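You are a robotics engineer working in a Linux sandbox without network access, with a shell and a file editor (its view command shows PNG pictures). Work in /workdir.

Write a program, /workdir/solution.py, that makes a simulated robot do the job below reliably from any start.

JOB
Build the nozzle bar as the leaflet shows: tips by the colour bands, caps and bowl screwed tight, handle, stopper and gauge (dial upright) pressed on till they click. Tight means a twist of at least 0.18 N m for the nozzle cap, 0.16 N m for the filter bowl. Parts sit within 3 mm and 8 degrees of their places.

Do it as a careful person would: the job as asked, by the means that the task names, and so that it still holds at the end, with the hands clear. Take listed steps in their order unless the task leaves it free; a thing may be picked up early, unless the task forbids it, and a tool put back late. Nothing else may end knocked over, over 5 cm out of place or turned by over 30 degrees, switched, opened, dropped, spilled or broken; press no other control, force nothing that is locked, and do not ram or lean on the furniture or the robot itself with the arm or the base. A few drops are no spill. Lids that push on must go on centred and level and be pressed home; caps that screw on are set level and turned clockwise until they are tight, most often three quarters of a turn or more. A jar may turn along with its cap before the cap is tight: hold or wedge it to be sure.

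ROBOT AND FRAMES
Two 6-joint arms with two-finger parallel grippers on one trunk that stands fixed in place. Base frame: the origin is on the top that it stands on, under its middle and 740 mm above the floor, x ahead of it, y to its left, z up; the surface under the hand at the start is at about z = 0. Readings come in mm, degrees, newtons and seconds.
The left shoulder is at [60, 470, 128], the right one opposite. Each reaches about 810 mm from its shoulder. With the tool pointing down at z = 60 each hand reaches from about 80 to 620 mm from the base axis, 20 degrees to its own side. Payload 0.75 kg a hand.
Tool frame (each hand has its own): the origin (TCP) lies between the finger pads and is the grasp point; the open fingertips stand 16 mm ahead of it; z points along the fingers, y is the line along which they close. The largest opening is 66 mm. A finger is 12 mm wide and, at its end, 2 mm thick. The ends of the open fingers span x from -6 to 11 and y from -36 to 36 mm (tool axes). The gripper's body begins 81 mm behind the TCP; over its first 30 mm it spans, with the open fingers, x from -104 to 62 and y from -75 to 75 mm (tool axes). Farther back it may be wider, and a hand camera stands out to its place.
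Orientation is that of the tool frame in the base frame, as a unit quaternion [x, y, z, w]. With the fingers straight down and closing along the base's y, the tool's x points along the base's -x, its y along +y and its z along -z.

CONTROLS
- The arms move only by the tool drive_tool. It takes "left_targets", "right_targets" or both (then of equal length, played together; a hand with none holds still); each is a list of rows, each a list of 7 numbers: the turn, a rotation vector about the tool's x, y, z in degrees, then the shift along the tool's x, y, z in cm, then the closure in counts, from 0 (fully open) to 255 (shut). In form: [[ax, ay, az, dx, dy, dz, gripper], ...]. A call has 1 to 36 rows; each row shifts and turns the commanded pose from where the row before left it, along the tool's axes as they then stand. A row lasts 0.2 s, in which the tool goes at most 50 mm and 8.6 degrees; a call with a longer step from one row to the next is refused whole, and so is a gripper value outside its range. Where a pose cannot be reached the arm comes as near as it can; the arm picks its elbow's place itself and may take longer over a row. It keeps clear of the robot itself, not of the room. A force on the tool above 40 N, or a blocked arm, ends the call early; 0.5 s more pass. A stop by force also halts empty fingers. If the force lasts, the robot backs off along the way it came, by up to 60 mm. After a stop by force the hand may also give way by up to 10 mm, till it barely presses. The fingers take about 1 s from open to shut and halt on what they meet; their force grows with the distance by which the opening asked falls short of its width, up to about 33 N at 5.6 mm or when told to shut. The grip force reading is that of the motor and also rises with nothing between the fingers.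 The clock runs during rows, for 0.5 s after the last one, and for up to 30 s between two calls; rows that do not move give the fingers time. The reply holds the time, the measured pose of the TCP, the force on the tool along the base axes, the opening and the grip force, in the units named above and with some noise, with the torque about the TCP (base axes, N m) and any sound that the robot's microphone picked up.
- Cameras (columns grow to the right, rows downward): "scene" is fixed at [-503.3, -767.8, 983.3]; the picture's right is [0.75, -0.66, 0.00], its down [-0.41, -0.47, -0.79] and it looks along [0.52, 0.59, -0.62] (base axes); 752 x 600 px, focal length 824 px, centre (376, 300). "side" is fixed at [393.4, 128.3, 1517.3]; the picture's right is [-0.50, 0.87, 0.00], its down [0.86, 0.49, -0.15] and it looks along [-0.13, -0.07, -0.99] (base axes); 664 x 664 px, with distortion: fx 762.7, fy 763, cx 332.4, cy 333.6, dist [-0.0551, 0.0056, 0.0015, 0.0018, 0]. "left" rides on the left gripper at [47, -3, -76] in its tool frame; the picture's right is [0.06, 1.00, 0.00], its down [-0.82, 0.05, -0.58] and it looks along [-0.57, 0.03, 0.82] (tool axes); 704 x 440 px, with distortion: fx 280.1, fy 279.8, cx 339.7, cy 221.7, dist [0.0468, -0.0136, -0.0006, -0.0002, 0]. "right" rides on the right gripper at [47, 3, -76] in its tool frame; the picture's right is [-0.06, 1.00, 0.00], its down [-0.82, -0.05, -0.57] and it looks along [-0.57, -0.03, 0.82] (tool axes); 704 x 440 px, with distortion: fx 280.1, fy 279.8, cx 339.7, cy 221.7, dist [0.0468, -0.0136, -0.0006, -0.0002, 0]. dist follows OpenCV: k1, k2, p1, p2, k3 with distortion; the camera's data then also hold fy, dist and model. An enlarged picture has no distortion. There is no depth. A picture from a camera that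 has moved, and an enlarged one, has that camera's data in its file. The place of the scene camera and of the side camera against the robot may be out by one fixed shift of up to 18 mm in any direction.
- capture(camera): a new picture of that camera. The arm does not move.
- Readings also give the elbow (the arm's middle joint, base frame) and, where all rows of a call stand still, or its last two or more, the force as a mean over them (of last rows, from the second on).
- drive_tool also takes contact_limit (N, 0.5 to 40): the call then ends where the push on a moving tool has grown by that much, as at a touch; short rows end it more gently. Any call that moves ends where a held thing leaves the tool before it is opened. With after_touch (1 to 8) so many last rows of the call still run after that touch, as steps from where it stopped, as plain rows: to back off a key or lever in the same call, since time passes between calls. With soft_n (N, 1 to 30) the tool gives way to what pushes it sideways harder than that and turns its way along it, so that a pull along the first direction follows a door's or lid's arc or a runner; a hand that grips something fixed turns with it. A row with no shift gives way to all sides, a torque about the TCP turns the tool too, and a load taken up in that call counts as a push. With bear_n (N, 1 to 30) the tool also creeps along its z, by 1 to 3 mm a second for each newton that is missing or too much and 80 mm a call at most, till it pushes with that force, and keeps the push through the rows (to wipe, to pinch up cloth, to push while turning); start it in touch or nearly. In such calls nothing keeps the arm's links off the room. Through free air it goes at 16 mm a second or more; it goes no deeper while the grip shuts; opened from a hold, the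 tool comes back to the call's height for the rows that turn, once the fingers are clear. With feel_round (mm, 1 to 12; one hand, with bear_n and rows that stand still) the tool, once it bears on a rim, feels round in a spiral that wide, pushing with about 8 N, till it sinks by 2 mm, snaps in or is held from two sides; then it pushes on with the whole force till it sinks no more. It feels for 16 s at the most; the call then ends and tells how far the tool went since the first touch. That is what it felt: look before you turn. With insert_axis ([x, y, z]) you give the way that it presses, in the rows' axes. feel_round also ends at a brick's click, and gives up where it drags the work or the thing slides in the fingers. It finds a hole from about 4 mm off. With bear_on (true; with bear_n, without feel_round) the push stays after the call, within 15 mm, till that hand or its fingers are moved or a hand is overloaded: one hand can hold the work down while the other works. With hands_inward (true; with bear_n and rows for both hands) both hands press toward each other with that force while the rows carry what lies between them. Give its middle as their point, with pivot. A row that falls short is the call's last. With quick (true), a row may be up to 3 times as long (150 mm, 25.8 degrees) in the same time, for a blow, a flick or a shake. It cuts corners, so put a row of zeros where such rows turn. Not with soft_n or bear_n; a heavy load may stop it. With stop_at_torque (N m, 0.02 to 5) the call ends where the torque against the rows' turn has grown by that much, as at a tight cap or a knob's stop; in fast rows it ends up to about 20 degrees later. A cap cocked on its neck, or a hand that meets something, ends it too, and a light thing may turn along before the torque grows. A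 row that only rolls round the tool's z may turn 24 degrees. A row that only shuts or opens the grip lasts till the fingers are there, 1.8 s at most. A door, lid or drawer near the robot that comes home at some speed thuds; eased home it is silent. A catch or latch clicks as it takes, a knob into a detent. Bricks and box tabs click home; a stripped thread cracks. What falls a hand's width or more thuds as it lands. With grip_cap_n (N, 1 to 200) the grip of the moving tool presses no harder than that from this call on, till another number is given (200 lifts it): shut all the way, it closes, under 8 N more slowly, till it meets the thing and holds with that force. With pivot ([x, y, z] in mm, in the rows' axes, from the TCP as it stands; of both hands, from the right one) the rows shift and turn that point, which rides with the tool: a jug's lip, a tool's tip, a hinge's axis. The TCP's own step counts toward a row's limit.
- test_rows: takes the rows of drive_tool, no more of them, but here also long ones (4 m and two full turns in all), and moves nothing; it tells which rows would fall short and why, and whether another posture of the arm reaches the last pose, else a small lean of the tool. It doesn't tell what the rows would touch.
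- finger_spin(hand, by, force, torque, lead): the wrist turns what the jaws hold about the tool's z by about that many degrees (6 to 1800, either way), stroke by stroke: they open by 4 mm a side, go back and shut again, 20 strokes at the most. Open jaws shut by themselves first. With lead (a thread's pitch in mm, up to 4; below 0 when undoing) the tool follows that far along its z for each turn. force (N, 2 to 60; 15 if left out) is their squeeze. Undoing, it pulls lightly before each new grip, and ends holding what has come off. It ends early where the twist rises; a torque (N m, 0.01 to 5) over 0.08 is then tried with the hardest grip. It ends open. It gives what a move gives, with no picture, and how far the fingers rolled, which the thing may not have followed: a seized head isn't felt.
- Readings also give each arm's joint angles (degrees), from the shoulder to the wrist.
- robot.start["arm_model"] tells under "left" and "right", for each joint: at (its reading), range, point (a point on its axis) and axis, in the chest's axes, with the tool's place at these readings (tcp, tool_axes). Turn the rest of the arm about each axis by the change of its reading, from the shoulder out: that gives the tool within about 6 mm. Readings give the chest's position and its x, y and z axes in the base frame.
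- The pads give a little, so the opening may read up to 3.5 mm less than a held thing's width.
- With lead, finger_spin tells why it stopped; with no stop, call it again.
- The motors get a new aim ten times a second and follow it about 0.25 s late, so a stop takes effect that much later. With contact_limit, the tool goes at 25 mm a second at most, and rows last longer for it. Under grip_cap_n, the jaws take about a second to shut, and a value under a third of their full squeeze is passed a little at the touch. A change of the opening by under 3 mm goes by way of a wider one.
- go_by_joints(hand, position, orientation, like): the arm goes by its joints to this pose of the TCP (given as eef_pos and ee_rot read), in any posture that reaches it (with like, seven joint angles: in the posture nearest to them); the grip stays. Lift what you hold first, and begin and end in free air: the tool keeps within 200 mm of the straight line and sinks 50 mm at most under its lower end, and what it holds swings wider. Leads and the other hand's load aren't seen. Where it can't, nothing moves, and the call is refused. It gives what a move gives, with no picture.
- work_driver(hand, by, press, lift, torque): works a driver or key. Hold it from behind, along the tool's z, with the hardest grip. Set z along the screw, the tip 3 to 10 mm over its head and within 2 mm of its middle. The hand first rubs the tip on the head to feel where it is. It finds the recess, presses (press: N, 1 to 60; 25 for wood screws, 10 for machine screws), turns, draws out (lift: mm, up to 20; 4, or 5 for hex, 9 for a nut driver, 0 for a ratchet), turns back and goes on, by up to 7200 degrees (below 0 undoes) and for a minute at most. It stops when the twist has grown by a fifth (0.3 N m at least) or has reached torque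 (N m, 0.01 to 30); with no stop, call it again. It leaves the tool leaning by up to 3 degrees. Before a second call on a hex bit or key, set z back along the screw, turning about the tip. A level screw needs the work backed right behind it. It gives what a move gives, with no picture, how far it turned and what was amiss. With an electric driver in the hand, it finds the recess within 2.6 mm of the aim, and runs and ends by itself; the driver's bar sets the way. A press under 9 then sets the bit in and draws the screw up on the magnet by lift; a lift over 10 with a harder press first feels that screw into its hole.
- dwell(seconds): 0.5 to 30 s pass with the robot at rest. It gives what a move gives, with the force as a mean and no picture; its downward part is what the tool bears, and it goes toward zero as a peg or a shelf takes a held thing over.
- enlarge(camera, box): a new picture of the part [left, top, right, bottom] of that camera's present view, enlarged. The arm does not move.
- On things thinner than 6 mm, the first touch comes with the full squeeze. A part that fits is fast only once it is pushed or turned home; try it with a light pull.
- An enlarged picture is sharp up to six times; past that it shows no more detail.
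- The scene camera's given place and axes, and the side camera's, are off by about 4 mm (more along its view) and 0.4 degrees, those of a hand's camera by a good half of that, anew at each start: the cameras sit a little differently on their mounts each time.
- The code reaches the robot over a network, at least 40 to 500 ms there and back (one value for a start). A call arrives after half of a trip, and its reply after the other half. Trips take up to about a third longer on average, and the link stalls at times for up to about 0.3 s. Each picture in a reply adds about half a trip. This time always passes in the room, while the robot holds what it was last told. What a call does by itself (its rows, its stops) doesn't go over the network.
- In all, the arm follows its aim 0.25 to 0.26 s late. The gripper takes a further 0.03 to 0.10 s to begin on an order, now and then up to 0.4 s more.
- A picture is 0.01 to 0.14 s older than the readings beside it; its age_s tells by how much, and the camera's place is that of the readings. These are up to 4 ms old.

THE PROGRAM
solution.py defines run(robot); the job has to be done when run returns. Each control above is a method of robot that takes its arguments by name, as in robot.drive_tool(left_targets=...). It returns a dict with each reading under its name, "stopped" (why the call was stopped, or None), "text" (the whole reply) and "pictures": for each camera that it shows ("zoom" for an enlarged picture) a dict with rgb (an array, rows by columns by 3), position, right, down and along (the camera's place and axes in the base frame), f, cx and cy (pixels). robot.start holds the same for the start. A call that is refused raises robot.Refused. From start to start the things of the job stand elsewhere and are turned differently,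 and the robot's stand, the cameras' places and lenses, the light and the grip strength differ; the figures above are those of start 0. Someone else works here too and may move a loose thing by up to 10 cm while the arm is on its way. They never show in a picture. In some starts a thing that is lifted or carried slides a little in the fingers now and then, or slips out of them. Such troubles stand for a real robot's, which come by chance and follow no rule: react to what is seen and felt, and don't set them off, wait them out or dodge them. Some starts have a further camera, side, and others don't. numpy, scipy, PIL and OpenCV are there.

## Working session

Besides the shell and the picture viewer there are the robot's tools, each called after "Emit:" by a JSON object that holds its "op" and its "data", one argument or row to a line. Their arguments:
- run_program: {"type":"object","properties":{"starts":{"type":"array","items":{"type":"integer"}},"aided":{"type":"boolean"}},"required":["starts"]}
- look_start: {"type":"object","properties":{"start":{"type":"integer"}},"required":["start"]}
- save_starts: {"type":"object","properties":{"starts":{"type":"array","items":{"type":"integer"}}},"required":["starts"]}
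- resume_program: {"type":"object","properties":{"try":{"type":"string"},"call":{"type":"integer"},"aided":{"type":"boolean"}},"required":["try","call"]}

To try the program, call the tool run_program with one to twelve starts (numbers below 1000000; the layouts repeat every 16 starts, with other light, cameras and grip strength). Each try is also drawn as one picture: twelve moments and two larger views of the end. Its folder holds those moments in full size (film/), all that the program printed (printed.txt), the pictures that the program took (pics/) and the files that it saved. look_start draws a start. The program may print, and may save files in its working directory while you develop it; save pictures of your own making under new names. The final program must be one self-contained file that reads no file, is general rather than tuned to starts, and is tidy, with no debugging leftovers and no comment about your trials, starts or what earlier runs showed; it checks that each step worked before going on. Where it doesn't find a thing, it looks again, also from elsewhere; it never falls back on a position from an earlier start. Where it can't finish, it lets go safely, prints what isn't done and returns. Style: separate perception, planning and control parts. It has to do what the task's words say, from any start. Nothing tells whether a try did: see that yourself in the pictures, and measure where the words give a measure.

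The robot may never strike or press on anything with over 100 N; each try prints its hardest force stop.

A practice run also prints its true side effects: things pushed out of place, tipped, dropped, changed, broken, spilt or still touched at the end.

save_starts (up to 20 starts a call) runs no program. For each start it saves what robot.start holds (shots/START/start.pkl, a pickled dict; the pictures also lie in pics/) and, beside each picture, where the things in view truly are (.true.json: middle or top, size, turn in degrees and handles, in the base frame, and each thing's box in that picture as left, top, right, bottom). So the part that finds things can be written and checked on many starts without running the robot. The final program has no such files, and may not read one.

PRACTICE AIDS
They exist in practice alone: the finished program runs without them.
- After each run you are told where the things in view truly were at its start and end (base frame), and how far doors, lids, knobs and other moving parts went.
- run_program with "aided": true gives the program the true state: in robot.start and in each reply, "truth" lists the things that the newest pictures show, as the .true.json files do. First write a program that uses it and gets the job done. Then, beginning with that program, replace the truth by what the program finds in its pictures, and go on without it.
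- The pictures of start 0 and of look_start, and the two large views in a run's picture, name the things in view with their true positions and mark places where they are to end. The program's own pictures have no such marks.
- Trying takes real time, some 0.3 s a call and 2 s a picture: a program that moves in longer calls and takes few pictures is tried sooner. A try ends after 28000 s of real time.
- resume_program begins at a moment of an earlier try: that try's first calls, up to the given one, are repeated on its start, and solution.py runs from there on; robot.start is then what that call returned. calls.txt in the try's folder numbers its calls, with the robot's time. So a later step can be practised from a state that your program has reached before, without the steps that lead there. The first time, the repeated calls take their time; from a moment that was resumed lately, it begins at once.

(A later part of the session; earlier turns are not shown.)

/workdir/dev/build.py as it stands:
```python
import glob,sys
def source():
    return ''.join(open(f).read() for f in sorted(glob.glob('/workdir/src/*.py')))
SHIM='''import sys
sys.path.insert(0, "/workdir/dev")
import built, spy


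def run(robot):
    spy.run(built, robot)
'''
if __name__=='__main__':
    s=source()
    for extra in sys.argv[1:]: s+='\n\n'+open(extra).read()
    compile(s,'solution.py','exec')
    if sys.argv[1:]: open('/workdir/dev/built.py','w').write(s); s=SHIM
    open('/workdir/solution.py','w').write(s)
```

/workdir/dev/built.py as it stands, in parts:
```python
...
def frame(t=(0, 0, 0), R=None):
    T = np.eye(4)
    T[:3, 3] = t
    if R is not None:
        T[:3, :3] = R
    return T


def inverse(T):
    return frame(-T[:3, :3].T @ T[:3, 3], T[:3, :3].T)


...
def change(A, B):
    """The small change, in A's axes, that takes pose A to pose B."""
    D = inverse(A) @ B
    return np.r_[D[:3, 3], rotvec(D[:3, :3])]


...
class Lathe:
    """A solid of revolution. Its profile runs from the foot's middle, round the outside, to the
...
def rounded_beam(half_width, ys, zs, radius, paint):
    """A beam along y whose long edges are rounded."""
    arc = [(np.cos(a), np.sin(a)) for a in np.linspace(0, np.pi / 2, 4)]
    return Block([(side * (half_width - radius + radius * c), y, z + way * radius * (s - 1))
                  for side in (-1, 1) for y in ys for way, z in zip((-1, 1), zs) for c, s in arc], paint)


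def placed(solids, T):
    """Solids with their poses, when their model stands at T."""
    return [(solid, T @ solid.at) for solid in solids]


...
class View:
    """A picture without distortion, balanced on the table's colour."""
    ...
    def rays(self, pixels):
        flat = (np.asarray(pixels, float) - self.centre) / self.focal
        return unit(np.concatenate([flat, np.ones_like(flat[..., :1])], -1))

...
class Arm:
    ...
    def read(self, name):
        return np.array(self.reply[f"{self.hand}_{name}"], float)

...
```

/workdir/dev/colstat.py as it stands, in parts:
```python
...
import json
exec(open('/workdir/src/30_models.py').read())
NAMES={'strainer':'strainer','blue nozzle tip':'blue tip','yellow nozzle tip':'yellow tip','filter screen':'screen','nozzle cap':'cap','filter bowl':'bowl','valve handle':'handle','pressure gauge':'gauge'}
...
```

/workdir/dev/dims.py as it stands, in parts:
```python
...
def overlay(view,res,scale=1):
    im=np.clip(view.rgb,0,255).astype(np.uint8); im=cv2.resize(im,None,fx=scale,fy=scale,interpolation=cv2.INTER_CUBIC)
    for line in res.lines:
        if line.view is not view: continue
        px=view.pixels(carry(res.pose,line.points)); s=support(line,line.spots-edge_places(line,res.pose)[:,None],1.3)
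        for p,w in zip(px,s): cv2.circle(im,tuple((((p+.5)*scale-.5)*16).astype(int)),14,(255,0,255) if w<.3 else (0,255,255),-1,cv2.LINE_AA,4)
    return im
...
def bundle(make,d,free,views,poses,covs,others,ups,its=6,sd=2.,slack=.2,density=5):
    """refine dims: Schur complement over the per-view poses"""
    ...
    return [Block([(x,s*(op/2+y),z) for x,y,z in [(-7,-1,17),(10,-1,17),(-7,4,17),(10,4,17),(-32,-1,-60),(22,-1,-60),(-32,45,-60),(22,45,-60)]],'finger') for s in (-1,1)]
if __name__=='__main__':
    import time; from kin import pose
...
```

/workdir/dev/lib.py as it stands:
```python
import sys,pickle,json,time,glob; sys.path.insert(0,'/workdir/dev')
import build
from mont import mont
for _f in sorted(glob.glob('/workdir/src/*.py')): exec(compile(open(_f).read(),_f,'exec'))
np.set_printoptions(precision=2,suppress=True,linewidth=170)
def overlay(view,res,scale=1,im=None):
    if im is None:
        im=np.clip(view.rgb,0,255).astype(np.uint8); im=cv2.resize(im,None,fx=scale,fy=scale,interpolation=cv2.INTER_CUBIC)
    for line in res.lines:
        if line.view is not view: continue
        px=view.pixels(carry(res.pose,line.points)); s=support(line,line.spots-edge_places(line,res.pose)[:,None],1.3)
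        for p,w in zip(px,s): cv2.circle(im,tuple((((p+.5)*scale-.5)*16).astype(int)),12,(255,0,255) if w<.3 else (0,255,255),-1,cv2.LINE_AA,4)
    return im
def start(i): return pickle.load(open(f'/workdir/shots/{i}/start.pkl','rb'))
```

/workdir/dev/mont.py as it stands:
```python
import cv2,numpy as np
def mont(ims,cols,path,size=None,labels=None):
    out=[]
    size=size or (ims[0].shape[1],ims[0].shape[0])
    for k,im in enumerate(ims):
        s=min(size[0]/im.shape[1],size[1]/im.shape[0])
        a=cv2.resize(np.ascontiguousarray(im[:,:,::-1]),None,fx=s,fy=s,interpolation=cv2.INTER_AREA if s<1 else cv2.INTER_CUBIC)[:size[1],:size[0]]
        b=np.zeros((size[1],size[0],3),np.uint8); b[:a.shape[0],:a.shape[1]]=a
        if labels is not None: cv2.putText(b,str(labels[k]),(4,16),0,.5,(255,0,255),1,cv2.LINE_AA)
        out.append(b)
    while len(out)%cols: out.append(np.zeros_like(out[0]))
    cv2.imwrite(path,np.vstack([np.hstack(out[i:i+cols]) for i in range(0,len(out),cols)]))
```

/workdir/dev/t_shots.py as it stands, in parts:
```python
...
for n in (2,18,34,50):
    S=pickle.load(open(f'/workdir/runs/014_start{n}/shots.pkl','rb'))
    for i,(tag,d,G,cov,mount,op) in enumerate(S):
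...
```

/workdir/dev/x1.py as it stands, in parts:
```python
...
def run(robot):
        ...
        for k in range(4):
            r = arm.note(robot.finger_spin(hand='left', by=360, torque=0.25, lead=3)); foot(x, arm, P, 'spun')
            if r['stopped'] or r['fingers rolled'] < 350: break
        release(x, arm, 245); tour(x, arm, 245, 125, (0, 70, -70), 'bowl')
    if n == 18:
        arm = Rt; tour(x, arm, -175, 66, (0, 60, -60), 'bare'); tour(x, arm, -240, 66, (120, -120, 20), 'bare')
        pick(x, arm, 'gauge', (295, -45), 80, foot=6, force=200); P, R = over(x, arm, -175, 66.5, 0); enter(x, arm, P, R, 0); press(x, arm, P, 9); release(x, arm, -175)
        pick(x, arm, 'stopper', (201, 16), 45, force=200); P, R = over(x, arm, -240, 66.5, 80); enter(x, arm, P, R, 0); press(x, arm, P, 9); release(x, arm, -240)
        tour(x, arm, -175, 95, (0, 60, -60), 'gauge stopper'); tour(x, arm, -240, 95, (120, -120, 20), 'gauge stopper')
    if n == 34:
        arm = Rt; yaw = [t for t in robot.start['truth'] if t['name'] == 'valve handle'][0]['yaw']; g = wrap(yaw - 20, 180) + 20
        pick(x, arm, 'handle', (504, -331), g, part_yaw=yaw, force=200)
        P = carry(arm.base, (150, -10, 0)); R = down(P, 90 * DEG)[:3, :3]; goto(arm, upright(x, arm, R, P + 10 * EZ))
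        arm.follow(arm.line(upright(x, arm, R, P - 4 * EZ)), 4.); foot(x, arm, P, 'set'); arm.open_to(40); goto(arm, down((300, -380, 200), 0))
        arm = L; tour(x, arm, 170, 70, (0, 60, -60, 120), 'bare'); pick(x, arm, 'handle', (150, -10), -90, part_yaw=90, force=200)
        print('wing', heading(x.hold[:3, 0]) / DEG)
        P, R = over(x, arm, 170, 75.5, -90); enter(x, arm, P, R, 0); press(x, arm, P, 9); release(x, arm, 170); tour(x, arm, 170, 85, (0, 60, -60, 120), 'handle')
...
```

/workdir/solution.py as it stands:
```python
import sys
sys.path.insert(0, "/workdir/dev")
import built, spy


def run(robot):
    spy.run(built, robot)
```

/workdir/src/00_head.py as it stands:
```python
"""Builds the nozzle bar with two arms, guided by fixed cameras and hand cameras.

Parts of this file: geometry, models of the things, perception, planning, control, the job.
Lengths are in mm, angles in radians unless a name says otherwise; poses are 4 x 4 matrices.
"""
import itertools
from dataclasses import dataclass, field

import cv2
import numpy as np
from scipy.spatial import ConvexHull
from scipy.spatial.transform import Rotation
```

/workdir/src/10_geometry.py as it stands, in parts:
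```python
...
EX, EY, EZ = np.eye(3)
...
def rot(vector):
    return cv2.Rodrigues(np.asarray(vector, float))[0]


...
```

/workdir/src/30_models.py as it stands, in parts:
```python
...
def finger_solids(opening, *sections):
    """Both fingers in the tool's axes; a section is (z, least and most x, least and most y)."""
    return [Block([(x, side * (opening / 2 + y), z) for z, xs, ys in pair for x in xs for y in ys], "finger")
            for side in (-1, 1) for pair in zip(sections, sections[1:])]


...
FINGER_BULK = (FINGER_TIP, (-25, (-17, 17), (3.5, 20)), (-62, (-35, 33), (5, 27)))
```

View /workdir/pics/a.png

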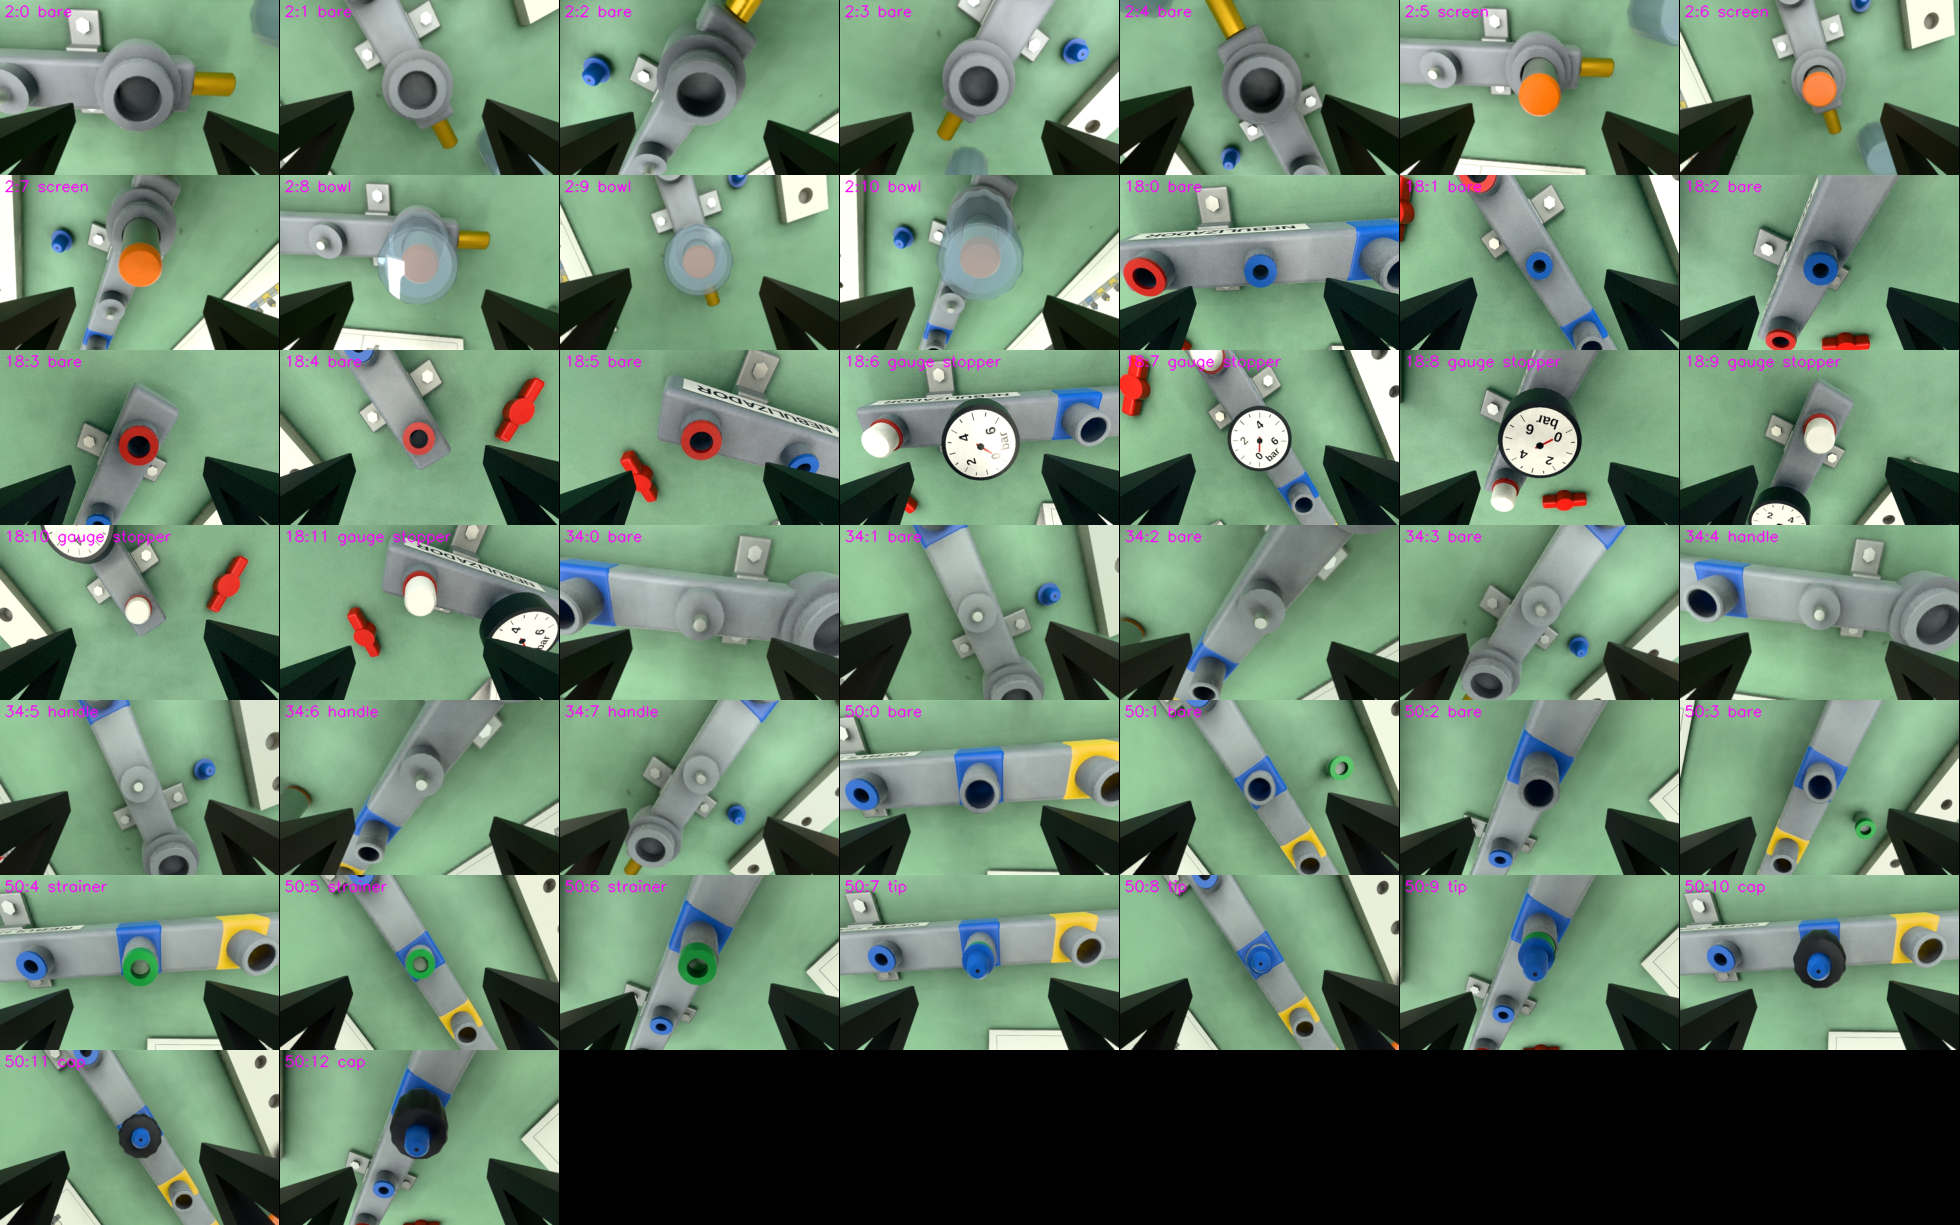

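```bash
cd /workdir; cat runs/014_start18/printed.txt | cut -c1-1500; grep -l -i stopper shots/*/pics/*.true.json | head; grep -h -o '{"name": "drain stopper[^}]*}' shots/*/pics/*.true.json | sort | uniq -c | head -20; grep -h -o '"name": "[^"]*"' shots/*/pics/*.true.json | sort | uniq -c
```

```text
00:26:12 real 171 cpu 3 {'drive_tool': '76 136s sim 211', 'enlarge': '26 26s sim 0', 'capture': '6 7s sim 0'} 
    256 "name": "blue nozzle tip"
    128 "name": "filter bowl"
    128 "name": "filter screen"
    512 "name": "nozzle cap"
    128 "name": "pressure gauge"
    512 "name": "strainer"
    128 "name": "valve handle"
    256 "name": "yellow nozzle tip"
```

```bash
cd /workdir; ls runs/014_start18/film runs/002_start1 runs/002_start1/pics | head -80; ls pics | head -50
```

```text
runs/002_start1:
pics

runs/002_start1/pics:
000_left.json
000_left.png
000_right.json
000_right.png
000_scene.json
000_scene.png
000_side.json
000_side.png

runs/014_start18/film:
00_0s.png
01_12s.png
02_33s.png
03_49s.png
04_69s.png
05_86s.png
06_105s.png
07_117s.png
08_140s.png
09_155s.png
10_186s.png
11_211s.png
a.png
b.png
c.png
left_max.png
m_scene.png
m_side.png
right_max.png
```

```bash
cd /workdir/dev; cat > jdims.py <<'E'
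from dims import *
exec(open('/workdir/src/30_models.py').read())
def G(d): return type('g',(),d)
D=dict(nz=78,nr=10.75,nh=7.5,nc=.7,bw=15.8,top=50,bot=20.5,rad=2.2,band=14.6,y0=-264,y1=275,fy=245,fz=70,fr=20,fh=13,fbr=26,fbz=56.2,fb0=24,sy=170,sz=75.5,sr=4,sbr=13,sbz=64.3,gy=-175,gz=66.5,gr=9,gh=4.4,gring=2.7,py=-240,pr=11,ph=6.4,fdepth=15,ir=8,iz=36,iy=307,
 s_R=10,s_h=5.5,s_z=24,s_H=32, t_R=10,t_z0=6,t_z1=9,t_n=6.3,t_z2=21.5,t_t=4.1,t_H=25, c_R=15.7,c_c=1.4,c_h=7.3,c_H=24, sc_R=12,sc_c=1.5,sc_z1=53,sc_H=58, b_R=24.8,b_H=60,
 p_R=9.5,p_z0=12,p_c=2.5,p_H=28,p_seat=54, g_R=22,g_d=19,g_z1=22,g_H=40, by=-207,bz=4,bx=40,bh=10)
def bar(d):
    g=G(d); S=[rounded_beam(g.bw,(g.y0,g.y1),(g.bot,g.top),g.rad,'grey')]
    for k,c in enumerate(('blue','yellow','yellow','blue')):
        y=(1.5-k)*70
        S.append(rounded_beam(g.bw+.05,(y-g.band,y+g.band),(g.bot-.05,g.top+.05),g.rad,c))
        S.append(Lathe((0,g.top+.05),(g.nr,g.top+.05,'grey'),(g.nr,g.nz-g.nc,'grey'),(g.nr-g.nc,g.nz,'grey'),(g.nh,g.nz,'grey'),(g.nh,g.top+1,'hole'),(0,g.top+1,'hole'),at=frame((0,y,0))))
    S.append(Lathe((0,g.fb0),(g.fbr,g.fb0,'grey'),(g.fbr,g.fbz,'grey'),(g.fr,g.fbz,'grey'),(g.fr,g.fz-1,'grey'),(g.fr-1,g.fz,'grey'),(g.fh,g.fz,'grey'),(g.fh,g.fz-g.fdepth,'hole'),(0,g.fz-g.fdepth,'hole'),at=frame((0,g.fy,0))))
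    S.append(Lathe((0,g.top),(g.sbr,g.top,'grey'),(g.sbr,g.sbz,'grey'),(g.sr,g.sbz,'grey'),(g.sr,g.sz-1,'steel'),(g.sr-1,g.sz,'steel'),(0,g.sz,'steel'),at=frame((0,g.sy,0))))
    for y,z,r,h,ring,c in ((g.gy,g.gz,g.gr,g.gh,g.gring,'blue'),(g.py,g.gz,g.pr,g.ph,g.gring,'red')):
        S.append(Lathe((0,g.top),(r,g.top,'grey'),(r,z-ring,'grey'),(r,z,c),(h,z,c),(h,g.top+1,'hole'),(0,g.top+1,'hole'),at=frame((0,y,0))))
    S.append(Lathe((0,g.y1),(g.ir,g.y1,'brass'),(g.ir,g.iy,'brass'),(0,g.iy,'brass'),at=frame((0,0,g.iz),rot(-EX*np.pi/2))))
    return S
def parts(d,tag):
    g=G(d); S=[]
    st=lambda:Lathe((0,0),(6.9,0,'mesh'),(6.9,g.s_z,'mesh'),(g.s_R,g.s_z,'green'),(g.s_R,g.s_H,'green'),(g.s_h,g.s_H,'green'),(g.s_h,g.s_z,'green'),(0,g.s_z,'grey'),at=frame((0,-105,54)))
    c='blue'
    tp=lambda:Lathe((0,0),(5,0,c),(5,g.t_z0,c),(g.t_R,g.t_z0,c),(g.t_R,g.t_z1,c),(g.t_n,g.t_z1,c),(g.t_n,g.t_z2,c),(g.t_t,g.t_H,c),(1.1,g.t_H,c),(0,g.t_H,'hole'),at=frame((0,-105,80)))
    k='black'
    cp=lambda:Lathe((0,0),(g.c_R,0,k),(g.c_R,g.c_H-g.c_c,k),(g.c_R-g.c_c,g.c_H,k),(g.c_h,g.c_H,k),(g.c_h,1,'dark'),(0,1,'dark'),at=frame((0,-105,68)))
    o='orange'
    sc=lambda:Lathe((0,0),(g.sc_R,0,o),(g.sc_R,5,o),(g.sc_R,g.sc_z1,'mesh'),(g.sc_R,g.sc_H-g.sc_c,o),(g.sc_R-g.sc_c,g.sc_H,o),(0,g.sc_H,o),at=frame((0,g.fy,56)))
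    bw=lambda:Lathe((0,0),(g.b_R,0,'glass'),(g.b_R,g.b_H,'glass'),(0,g.b_H,'glass'),at=frame((0,g.fy,58)))
    w='white'
    sp=lambda:Lathe((0,0),(6,0,w),(6,g.p_z0,w),(g.p_R,g.p_z0,w),(g.p_R,g.p_H-g.p_c,w),(g.p_R-g.p_c,g.p_H,w),(0,g.p_H,w),at=frame((0,g.py,g.p_seat)))
    ga=lambda:Lathe((0,0),(4,0,'brass'),(4,12,'brass'),(7,12,'brass'),(7,g.g_z1,'brass'),(g.g_R,g.g_z1,k),(g.g_R,g.g_H,k),(g.g_d,g.g_H,k),(0,g.g_H,w),at=frame((0,g.gy,54)))
    return [f() for f in {'strainer':[st],'tip':[st,tp],'cap':[tp,cp],'screen':[sc],'bowl':[bw],'gauge stopper':[sp,ga]}.get(tag,[])]
views=[];poses=[];covs=[];oth=[];ups=[];tags=[]
for n in (2,18,34,50):
    for i,(tag,d,Gs,cov,mount,op) in enumerate(pickle.load(open(f'/workdir/runs/014_start{n}/shots.pkl','rb'))):
        v=View.__new__(View); v.__dict__.update(d); v.rgb=v.rgb.astype(np.float32)
        views.append(v); poses.append(Gs); covs.append(cov*4); oth.append(placed(finger_solids(op,*FINGER_BULK),inverse(mount))); ups.append(None); tags.append(tag)
guess=[p.copy() for p in poses]
def make(d,i): return bar(d)+parts(d,tags[i])
if __name__=='__main__':
    fixed='s_H t_H c_H sc_H b_H g_H nc by bz bx bh p_seat fy gy py sy'.split()
    d,res=bundle(make,D,[k for k in D if k not in fixed],views,poses,covs,oth,ups,its=7,slack=.15)
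    pickle.dump((d,poses),open('jd.pkl','wb'))
    for t,g,p,r in zip(tags,guess,poses,res): print(t,'%.2f'%r.score,change(inverse(g),inverse(p))*[1,1,1,57,57,57])
    k=[0,2,5,8,11,14,17,19,22,25,31,35,38,40,41,43]
    mont([overlay(views[i],res[i]) for i in k],4,'/workdir/pics/a.png',size=(500,312),labels=k)
E
time python3 jdims.py
```

```text
0 score 0.431 step 2.21
1 score 0.447 step 1.21
2 score 0.460 step 0.37
3 score 0.463 step 0.21
4 score 0.465 step 0.22
5 score 0.466 step 0.13
6 score 0.466 step 0.06
nz=77.43(0.12), nr=10.79(0.01), nh=7.48(0.02), bw=16.20(0.02), top=49.81(0.13), bot=19.34(0.36), rad=4.35(0.15), band=14.62(0.02), y0=-263.37(0.10), y1=277.53(0.11), fz=69.47(0.18), fr=19.91(0.03), fh=12.97(0.03), fbr=25.98(0.03), fbz=55.83(0.19), fb0=29.24(0.47), sz=78.20(0.26), sr=3.96(0.04), sbr=12.98(0.03), sbz=63.86(0.15), gz=66.51(0.12), gr=9.04(0.02), gh=4.32(0.04), gring=2.81(0.09), pr=11.03(0.02), ph=6.33(0.05), fdepth=13.58(0.16), ir=7.75(0.05), iz=34.78(0.41), iy=309.10(0.23), s_R=9.76(0.04), s_h=5.36(0.07), s_z=23.47(0.27), t_R=9.85(0.07), t_z0=5.71(0.38), t_z1=8.63(0.34), t_n=6.79(0.04), t_z2=19.28(0.22), t_t=4.16(0.07), c_R=15.48(0.04), c_c=1.39(0.07), c_h=6.96(0.08), sc_R=12.05(0.05), sc_c=2.89(0.40), sc_z1=50.97(0.50), b_R=24.49(0.06), p_R=9.47(0.04), p_z0=13.09(0.25), p_c=2.32(1.32), p_H=28.87(1.31), g_R=21.97(0.03), g_d=19.57(0.03), g_z1=21.88(0.17)
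bare 0.42 [ 0.48 -2.48 -0.9   0.22  0.17  0.34]
bare 0.56 [ 2.63 -0.52  1.01  0.05 -0.2  -0.2 ]
bare 0.39 [-1.96 -1.97 -1.85  0.57  0.33  0.64]
bare 0.55 [ 1.58  1.05  0.79  0.42 -0.28 -0.2 ]
bare 0.48 [-0.96  1.88  0.06  0.79 -0.14  0.08]
screen 0.38 [-2.16 -2.   -0.23  0.16  0.99  0.46]
screen 0.40 [-0.08 -3.23  0.83 -0.91  0.31 -0.16]
screen 0.44 [-1.68 -0.59 -0.83  0.99  0.49  0.44]
bowl 0.33 [-0.96 -0.73 -2.38  0.11  0.89  0.43]
bowl 0.33 [ 1.73  2.46 -1.25  0.46 -0.2  -0.23]
bowl 0.34 [-2.83  0.21 -1.25  1.05  0.77  0.79]
bare 0.43 [-0.15 -0.88  0.13  0.13 -0.09 -0.1 ]
bare 0.51 [ 0.31 -0.06  0.85  0.35 -0.07 -0.04]
bare 0.46 [-0.21 -1.75 -0.19 -0.14 -0.07 -0.06]
bare 0.41 [ 1.57  0.85 -1.29  0.75 -0.32 -0.36]
bare 0.52 [-0.25  1.52 -0.39  0.38  0.37  0.13]
bare 0.38 [-0.6  -0.49 -1.71  0.29  0.04  0.  ]
gauge stopper 0.55 [-0.46 -1.41 -0.04 -0.18  0.16  0.  ]
gauge stopper 0.68 [ 0.05 -1.07  0.56 -0.08  0.02 -0.09]
gauge stopper 0.55 [-0.55 -2.58 -0.66 -0.34  0.2   0.05]
gauge stopper 0.47 [-0.17 -0.79 -0.04  0.28  0.17  0.04]
gauge stopper 0.56 [ 0.8   0.2  -0.23 -0.04  0.16  0.05]
gauge stopper 0.46 [-0.84 -1.75 -0.56 -0.15  0.35 -0.29]
bare 0.41 [-0.52 -1.04 -0.26 -0.01  0.23  0.32]
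bare 0.42 [-0.37 -2.44  0.77 -0.88  0.67  0.33]
bare 0.51 [ 0.16 -1.74 -0.69  0.56 -0.55 -0.14]
bare 0.46 [ 0.59 -2.1   0.32 -0.72 -0.54 -0.18]
handle 0.48 [-0.15 -0.74 -0.15  0.08  0.17  0.26]
handle 0.44 [-0.61 -2.21  0.89 -0.83  0.65  0.25]
handle 0.53 [ 0.38 -1.71 -0.7   0.48 -0.53 -0.25]
handle 0.48 [ 0.26 -1.89  0.42 -0.69 -0.4  -0.14]
bare 0.51 [ 0.55 -0.33  1.01  0.25 -0.27 -0.14]
bare 0.56 [-0.94  0.3   1.44  0.32  0.24  0.07]
bare 0.48 [ 0.99 -2.36 -0.21 -0.4  -0.29 -0.38]
bare 0.56 [-0.86 -1.92  0.21 -0.17  0.13  0.12]
strainer 0.49 [ 0.07  0.33  1.03  0.43 -0.14 -0.13]
strainer 0.50 [-2.41  0.09  1.42  0.19  0.7   0.16]
strainer 0.46 [ 2.48 -1.04 -0.06  0.21 -0.73 -0.78]
tip 0.41 [ 1.92  0.73  1.65  0.52 -0.64 -0.23]
tip 0.46 [ 0.06  1.48  1.72  0.58  0.06 -0.01]
tip 0.38 [ 5.52 -2.19  0.31 -0.16 -1.51 -1.45]
cap 0.45 [ 0.31  0.43  1.11  0.37 -0.18 -0.15]
cap 0.51 [-1.55  1.16  1.56  0.45  0.47  0.15]
cap 0.39 [ 1.37 -0.98 -0.09  0.07 -0.39 -0.47]
real	4m3.679s
user	5m3.853s
sys	0m0.600s
```

View /workdir/pics/a.png

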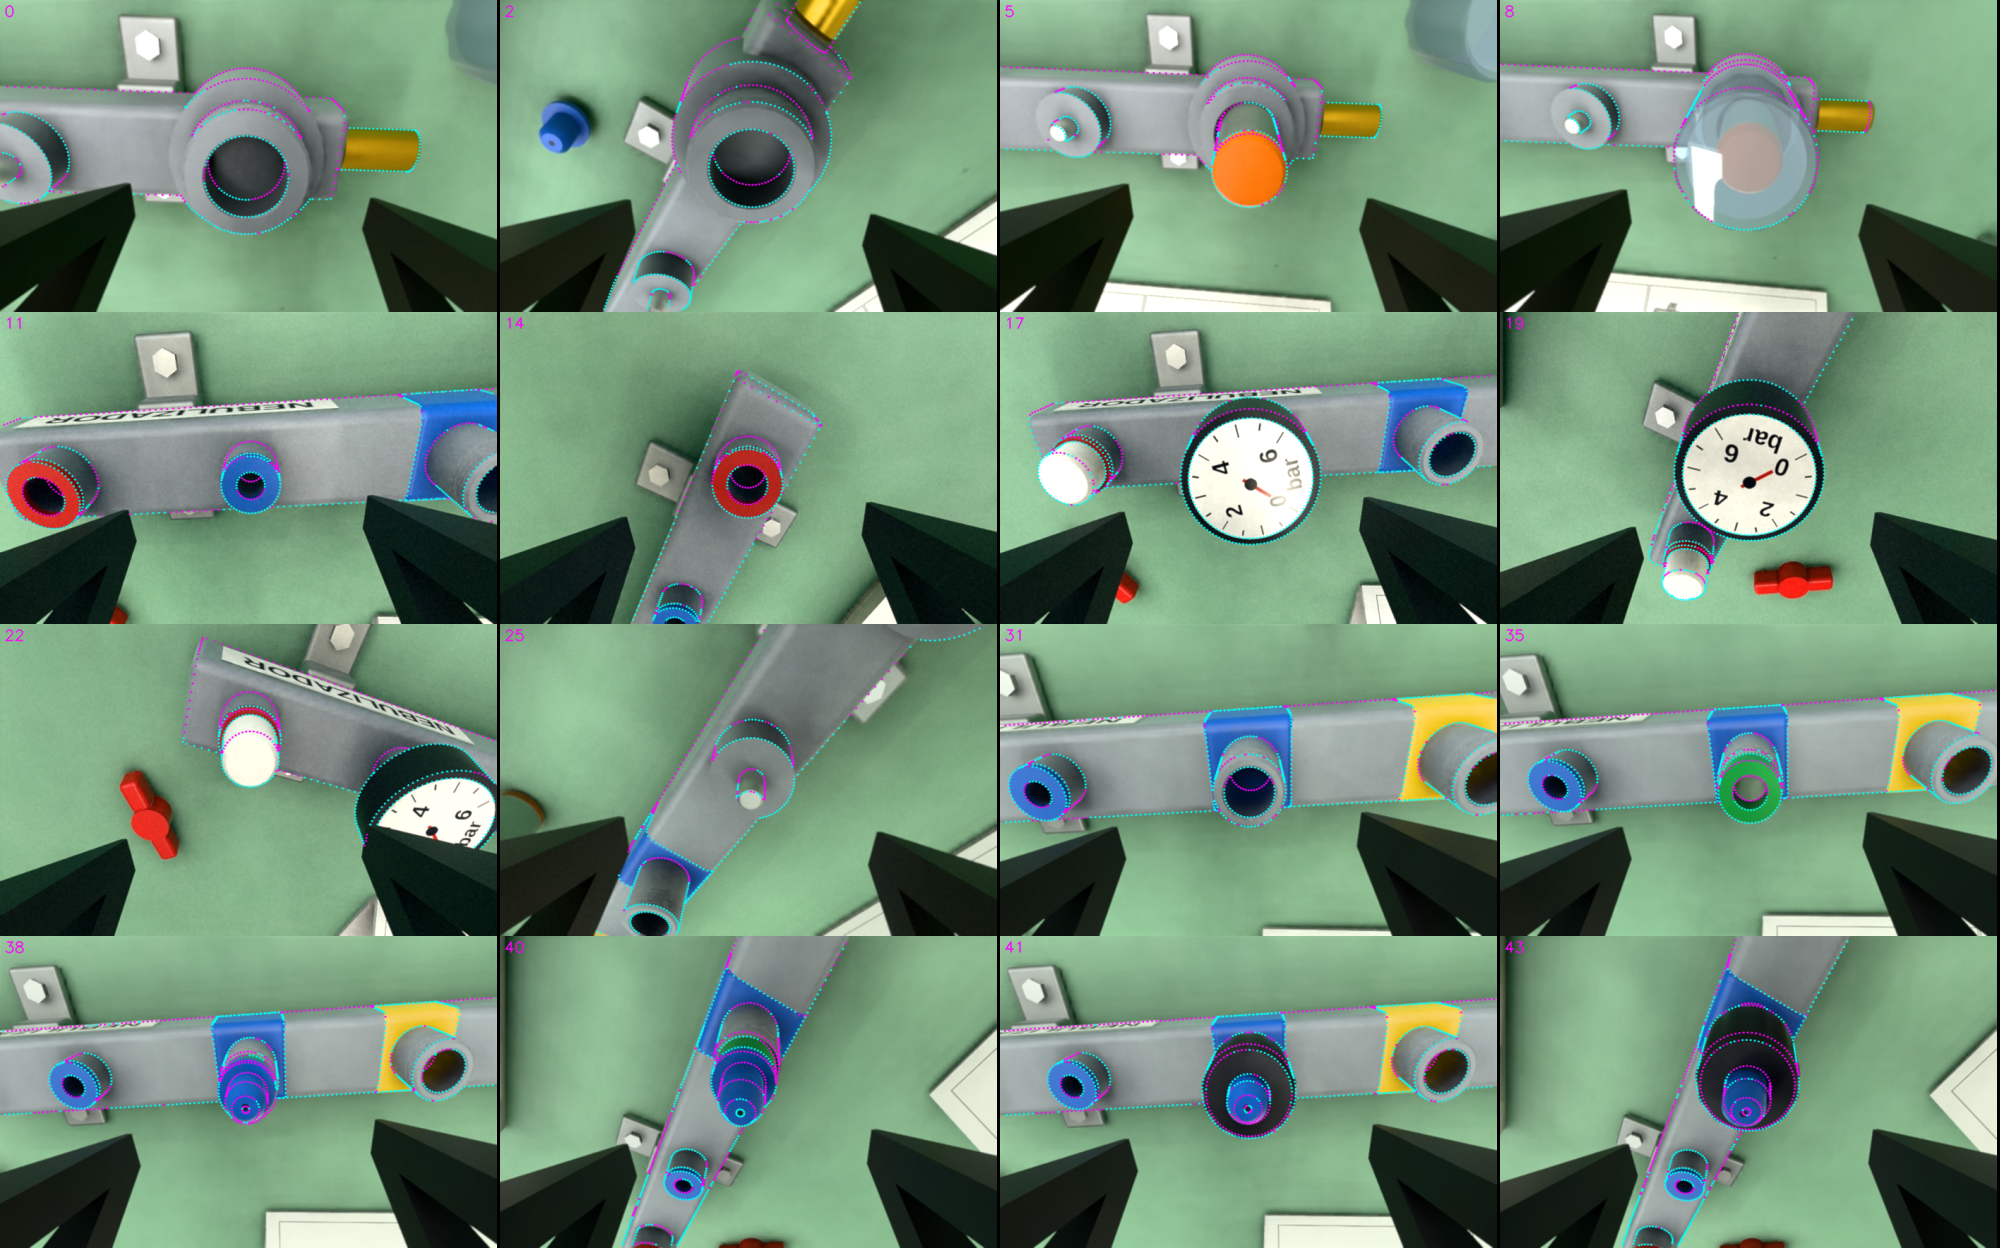

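```bash
cd /workdir/dev; cat > t_geo.py <<'E'
from lib import *
import jdims
TB=pickle.load(open('truebar.pkl','rb'))
print(type(TB), (TB[0] if not isinstance(TB,dict) else list(TB.items())[0]))
s=start(0)
V={c:View(s['pictures'][c]) for c in ('scene','side')}
def tri(a,b):
    A=np.zeros((3,3));B=np.zeros(3)
    for v,p in ((V['scene'],a),(V['side'],b)):
        d=v.told[:3,:3]@v.rays(p); M=np.eye(3)-np.outer(d,d); A+=M;B+=M@v.told[:3,3]
    return np.linalg.solve(A,B)
print('base',tri((296,428),(375,240)),'pole foot',tri((290,400),(378,228)))
for i in range(16):
    t=json.load(open(f'/workdir/shots/{i}/pics/000_scene.true.json'))['things']
    out=[]
    for p in t:
        c=np.array(p['centre']); d=min(np.hypot(c[0]-60,c[1]-s_*470) for s_ in (1,-1))
        if d>545 or np.hypot(*c[:2])<150 or d<210 or p['tilt']>5: out.append('%s(%d,%d) d%d t%d'%(p['name'].split()[-1],c[0],c[1],d,p['tilt']))
    print(i,out)
d,poses=pickle.load(open('jd.pkl','rb'))
def back(i,px,z):
    v=jdims.views[i]; C=inverse(poses[i]); r=C[:3,:3]@v.rays(np.array(px)*v.size[0]/500); return C[:3,3]+r*(z-C[2,3])/r[2]
print([back(0,p,3) for p in ((120,18),(176,17),(181,75),(124,80))],back(0,(147,46),7))
print([back(11,p,3) for p in ((136,22),(194,23),(200,78),(141,78))],back(11,(164,50),7))
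E
python3 t_geo.py; ls -la ../pics ../runs/003_start9/pics | head -60; cat t_reach.py
```

```text
<class 'dict'> (0, {'bar': array([[  1.  ,   0.  ,   0.  , 370.15],
       [ -0.  ,   1.  ,  -0.  ,  95.45],
       [ -0.  ,   0.  ,   1.  ,   0.02],
       [  0.  ,   0.  ,   0.  ,   1.  ]]), 'rack': array([[  1.  ,   0.  ,   0.  , 245.82],
       [ -0.  ,   1.  ,   0.  , 102.42],
       [ -0.  ,  -0.  ,   1.  ,   0.09],
       [  0.  ,   0.  ,   0.  ,   1.  ]]), 'cams': [array([[  -0.5 ,    0.86,   -0.12,  399.54],
       [   0.87,    0.49,   -0.07,  131.38],
       [  -0.  ,   -0.14,   -0.99, 1525.01],
       [   0.  ,    0.  ,    0.  ,    1.  ]]), array([[   0.75,   -0.41,    0.52, -493.55],
       [  -0.66,   -0.46,    0.59, -763.82],
       [  -0.  ,   -0.79,   -0.62,  982.14],
       [   0.  ,    0.  ,    0.  ,    1.  ]])], 'leaf': array([[  1.,   0.,   0., 508.],
       [  0.,   1.,   0.,  72.],
       [  0.,   0.,   1.,   0.],
       [  0.,   0.,   0.,   1.]])})
base [-6.31 -2.6  11.6 ] pole foot [-12.58  -3.18  78.87]
0 ['strainer(453,75) d557 t0', 'strainer(138,17) d459 t0', 'cap(219,457) d159 t0']
1 ['strainer(135,-316) d171 t0', 'cap(190,-316) d201 t0', 'bowl(601,341) d556 t0']
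2 ['strainer(127,296) d186 t0', 'screen(350,0) d552 t0', 'cap(140,-325) d165 t0']
3 ['strainer(583,-207) d585 t0', 'strainer(464,-53) d580 t0', 'cap(114,349) d132 t0', 'gauge(380,27) d546 t0']
4 ['strainer(614,296) d580 t0', 'strainer(478,-76) d574 t0', 'screen(493,-1) d638 t0', 'cap(122,343) d141 t0']
5 ['strainer(410,10) d578 t0', 'cap(197,357) d177 t0']
6 ['strainer(560,167) d584 t0', 'cap(173,-337) d174 t0']
7 ['strainer(162,319) d182 t0', 'screen(205,448) d146 t0']
8 ['strainer(120,56) d418 t0', 'strainer(206,-388) d167 t0', 'cap(231,395) d186 t0', 'bowl(615,320) d574 t0', 'gauge(443,59) d561 t0']
9 ['strainer(249,422) d195 t0', 'strainer(123,-13) d461 t0', 'screen(204,510) d149 t0', 'cap(135,344) d146 t0', 'cap(195,429) d141 t0', 'gauge(205,104) d393 t50']
10 []
11 ['tip(248,87) d426 t105', 'screen(454,-49) d576 t0', 'cap(188,341) d181 t0', 'handle(617,-357) d568 t0']
12 []
13 ['strainer(214,405) d167 t0', 'strainer(141,-360) d136 t0', 'tip(138,162) d317 t105', 'cap(186,335) d184 t0', 'cap(55,-262) d208 t0', 'gauge(125,75) d400 t0']
14 ['strainer(236,384) d195 t0', 'strainer(135,-372) d123 t0', 'tip(70,-94) d376 t0', 'cap(158,289) d205 t0', 'cap(92,333) d140 t0', 'cap(138,-309) d178 t0', 'gauge(218,-73) d427 t50']
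15 ['screen(266,505) d208 t0', 'cap(24,-288) d185 t0', 'gauge(114,-7) d466 t0']
[array([-38.92, 193.83,   3.  ]), array([-40.01, 215.73,   3.  ]), array([-19.75, 216.08,   3.  ]), array([-17.03, 191.76,   3.  ])] [-30.1  204.09   7.  ]
[array([ -40.36, -218.29,    3.  ]), array([ -38.73, -195.74,    3.  ]), array([ -19.48, -196.  ,    3.  ]), array([ -20.9, -220.8,    3. ])] [ -30.63 -208.32    7.  ]
../pics:
total 18740
drwxr-xr-x 2 agent agent    4096 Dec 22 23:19 .
drwxr-xr-x 8 agent agent    4096 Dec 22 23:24 ..
-rw-r--r-- 1 agent agent 3055008 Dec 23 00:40 a.png
-rw-r--r-- 1 agent agent 1757916 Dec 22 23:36 b.png
-rw-r--r-- 1 agent agent 2351134 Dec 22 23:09 c.png
-rw-r--r-- 1 agent agent 1200399 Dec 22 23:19 left_max.png
-rw-r--r-- 1 agent agent 4918162 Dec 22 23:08 m_scene.png
-rw-r--r-- 1 agent agent 4685746 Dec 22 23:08 m_side.png
-rw-r--r-- 1 agent agent 1197410 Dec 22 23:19 right_max.png

../runs/003_start9/pics:
total 10472
drwxr-xr-x 2 agent agent   4096 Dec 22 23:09 .
drwxr-xr-x 4 agent agent   4096 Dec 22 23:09 ..
-rw-r--r-- 1 agent agent    274 Jan  1  1970 000_left.json
-rw-r--r-- 1 agent agent 441324 Jan  1  1970 000_left.png
-rw-r--r-- 1 agent agent    277 Jan  1  1970 000_right.json
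-rw-r--r-- 1 agent agent 370565 Jan  1  1970 000_right.png
-rw-r--r-- 1 agent agent    195 Jan  1  1970 000_scene.json
-rw-r--r-- 1 agent agent 676161 Jan  1  1970 000_scene.png
-rw-r--r-- 1 agent agent    275 Jan  1  1970 000_side.json
-rw-r--r-- 1 agent agent 705074 Jan  1  1970 000_side.png
-rw-r--r-- 1 agent agent    195 Jan  1  1970 001_zoom.json
-rw-r--r-- 1 agent agent 677951 Jan  1  1970 001_zoom.png
-rw-r--r-- 1 agent agent    197 Jan  1  1970 002_zoom.json
-rw-r--r-- 1 agent agent 634446 Jan  1  1970 002_zoom.png
-rw-r--r-- 1 agent agent    196 Jan  1  1970 003_zoom.json
-rw-r--r-- 1 agent agent 653475 Jan  1  1970 003_zoom.png
-rw-r--r-- 1 agent agent    196 Jan  1  1970 004_zoom.json
-rw-r--r-- 1 agent agent 628200 Jan  1  1970 004_zoom.png
-rw-r--r-- 1 agent agent    196 Jan  1  1970 005_zoom.json
-rw-r--r-- 1 agent agent 677192 Jan  1  1970 005_zoom.png
-rw-r--r-- 1 agent agent    197 Jan  1  1970 006_zoom.json
-rw-r--r-- 1 agent agent 706764 Jan  1  1970 006_zoom.png
-rw-r--r-- 1 agent agent    197 Jan  1  1970 007_zoom.json
-rw-r--r-- 1 agent agent 670603 Jan  1  1970 007_zoom.png
-rw-r--r-- 1 agent agent    195 Jan  1  1970 008_zoom.json
-rw-r--r-- 1 agent agent 678627 Jan  1  1970 008_zoom.png
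-rw-r--r-- 1 agent agent    196 Jan  1  1970 009_zoom.json
-rw-r--r-- 1 agent agent 674304 Jan  1  1970 009_zoom.png
-rw-r--r-- 1 agent agent    196 Jan  1  1970 010_zoom.json
-rw-r--r-- 1 agent agent 608169 Jan  1  1970 010_zoom.png
-rw-r--r-- 1 agent agent    196 Jan  1  1970 011_zoom.json
-rw-r--r-- 1 agent agent 617026 Jan  1  1970 011_zoom.png
-rw-r--r-- 1 agent agent    197 Jan  1  1970 012_zoom.json
-rw-r--r-- 1 agent agent 601833 Jan  1  1970 012_zoom.png
-rw-r--r-- 1 agent agent    195 Jan  1  1970 013_zoom.json
-rw-r--r-- 1 agent agent 591336 Jan  1  1970 013_zoom.png
from lib import *
from scipy.optimize import least_squares
s=start(0); print(json.dumps(s['arm_model']['left'])[:1500]); print([k for k in s])
out={}
for i in range(16):
    s=start(i)
    am=s['arm_model']; 
    sights=[]
    for cam in ('side','scene'):
        v=View(s['pictures'][cam]); T=v.told
        th=[t for t in json.load(open(f'../shots/{i}/pics/000_{cam}.true.json'))['things'] if 'box' in t and t['tilt']==0]
        P=np.array([t['centre'] for t in th]); B=np.array([t['box'] for t in th],float); c=(B[:,:2]+B[:,2:])/2
        pic=s['pictures'][cam]; K=np.array([[pic['f'],0,pic['cx']],[0,pic.get('fy',pic['f']),pic['cy']],[0,0,1]])
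        c=cv2.undistortPoints(c[:,None],K,np.array(pic.get('dist',[0]*5),float),P=K)[:,0]-.5
        r=least_squares(lambda d:np.r_[(v.pixels(carry(inverse(T@nudge(d)),P))-c).ravel(),d[:3]/10,d[3:]/.007],np.zeros(6),loss='soft_l1')
        sights.append((v,T@nudge(r.x)))
    bar=spot_bar(sights); bands=band_colours(sights,bar); v,T=sights[0]
    f=fit([v],bar_solids(bands),inverse(T)@bar,spread((5,5,1),(.1,.1,1.5))); bar=T@f.pose
    rack=spot_rack(sights); g=fit([v],RACK,inverse(T)@rack,spread((5,5,1),(.1,.1,1.5))); rack=T@g.pose
    out[i]=dict(bar=bar,rack=rack,cams=[x[1] for x in sights],leaf=spot_leaflet(sights))
    ys=(FILTER_Y,STEM_Y,*NECK_YS,GAUGE_Y,STOPPER_Y)
    d=[[np.hypot(*(carry(bar,[0,y,0])[:2]-[60,sy])) for y in ys] for sy in (470,-470)]
    print(i,bar[:2,3].round(),'%.1f'%(heading(bar[:3,0])/DEG),'%.2f'%f.score,(inverse(bar)@rack)[:2,3].round(),'L',np.round(d[0][:6]),'R',np.round(d[1][2:]),s['chest position'],np.array(am['left']['joints'][0]['point']) if 'joints' in am['left'] else '')
pickle.dump(out,open('truebar.pkl','wb'))
```

```bash
cd /workdir; python3 - <<'E'
import sys; sys.path.insert(0,'dev')
import cv2,glob
from mont import mont
fs=sorted(glob.glob('runs/003_start9/pics/*zoom.png'))
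print(len(fs))
mont([cv2.imread(f)[:,:,::-1] for f in fs],7,'pics/a.png',size=(200,170),labels=[f[-12:-9] for f in fs])
E
grep -n -i -A3 "test_rows" runs/0*/log.txt runs/0*/printed.txt | cut -c1-400 | head -20; grep -l test_rows runs/*/solution.py runs/*/calls.txt
```

```text
13
runs/004_start9/solution.py
runs/004_start9/calls.txt
```

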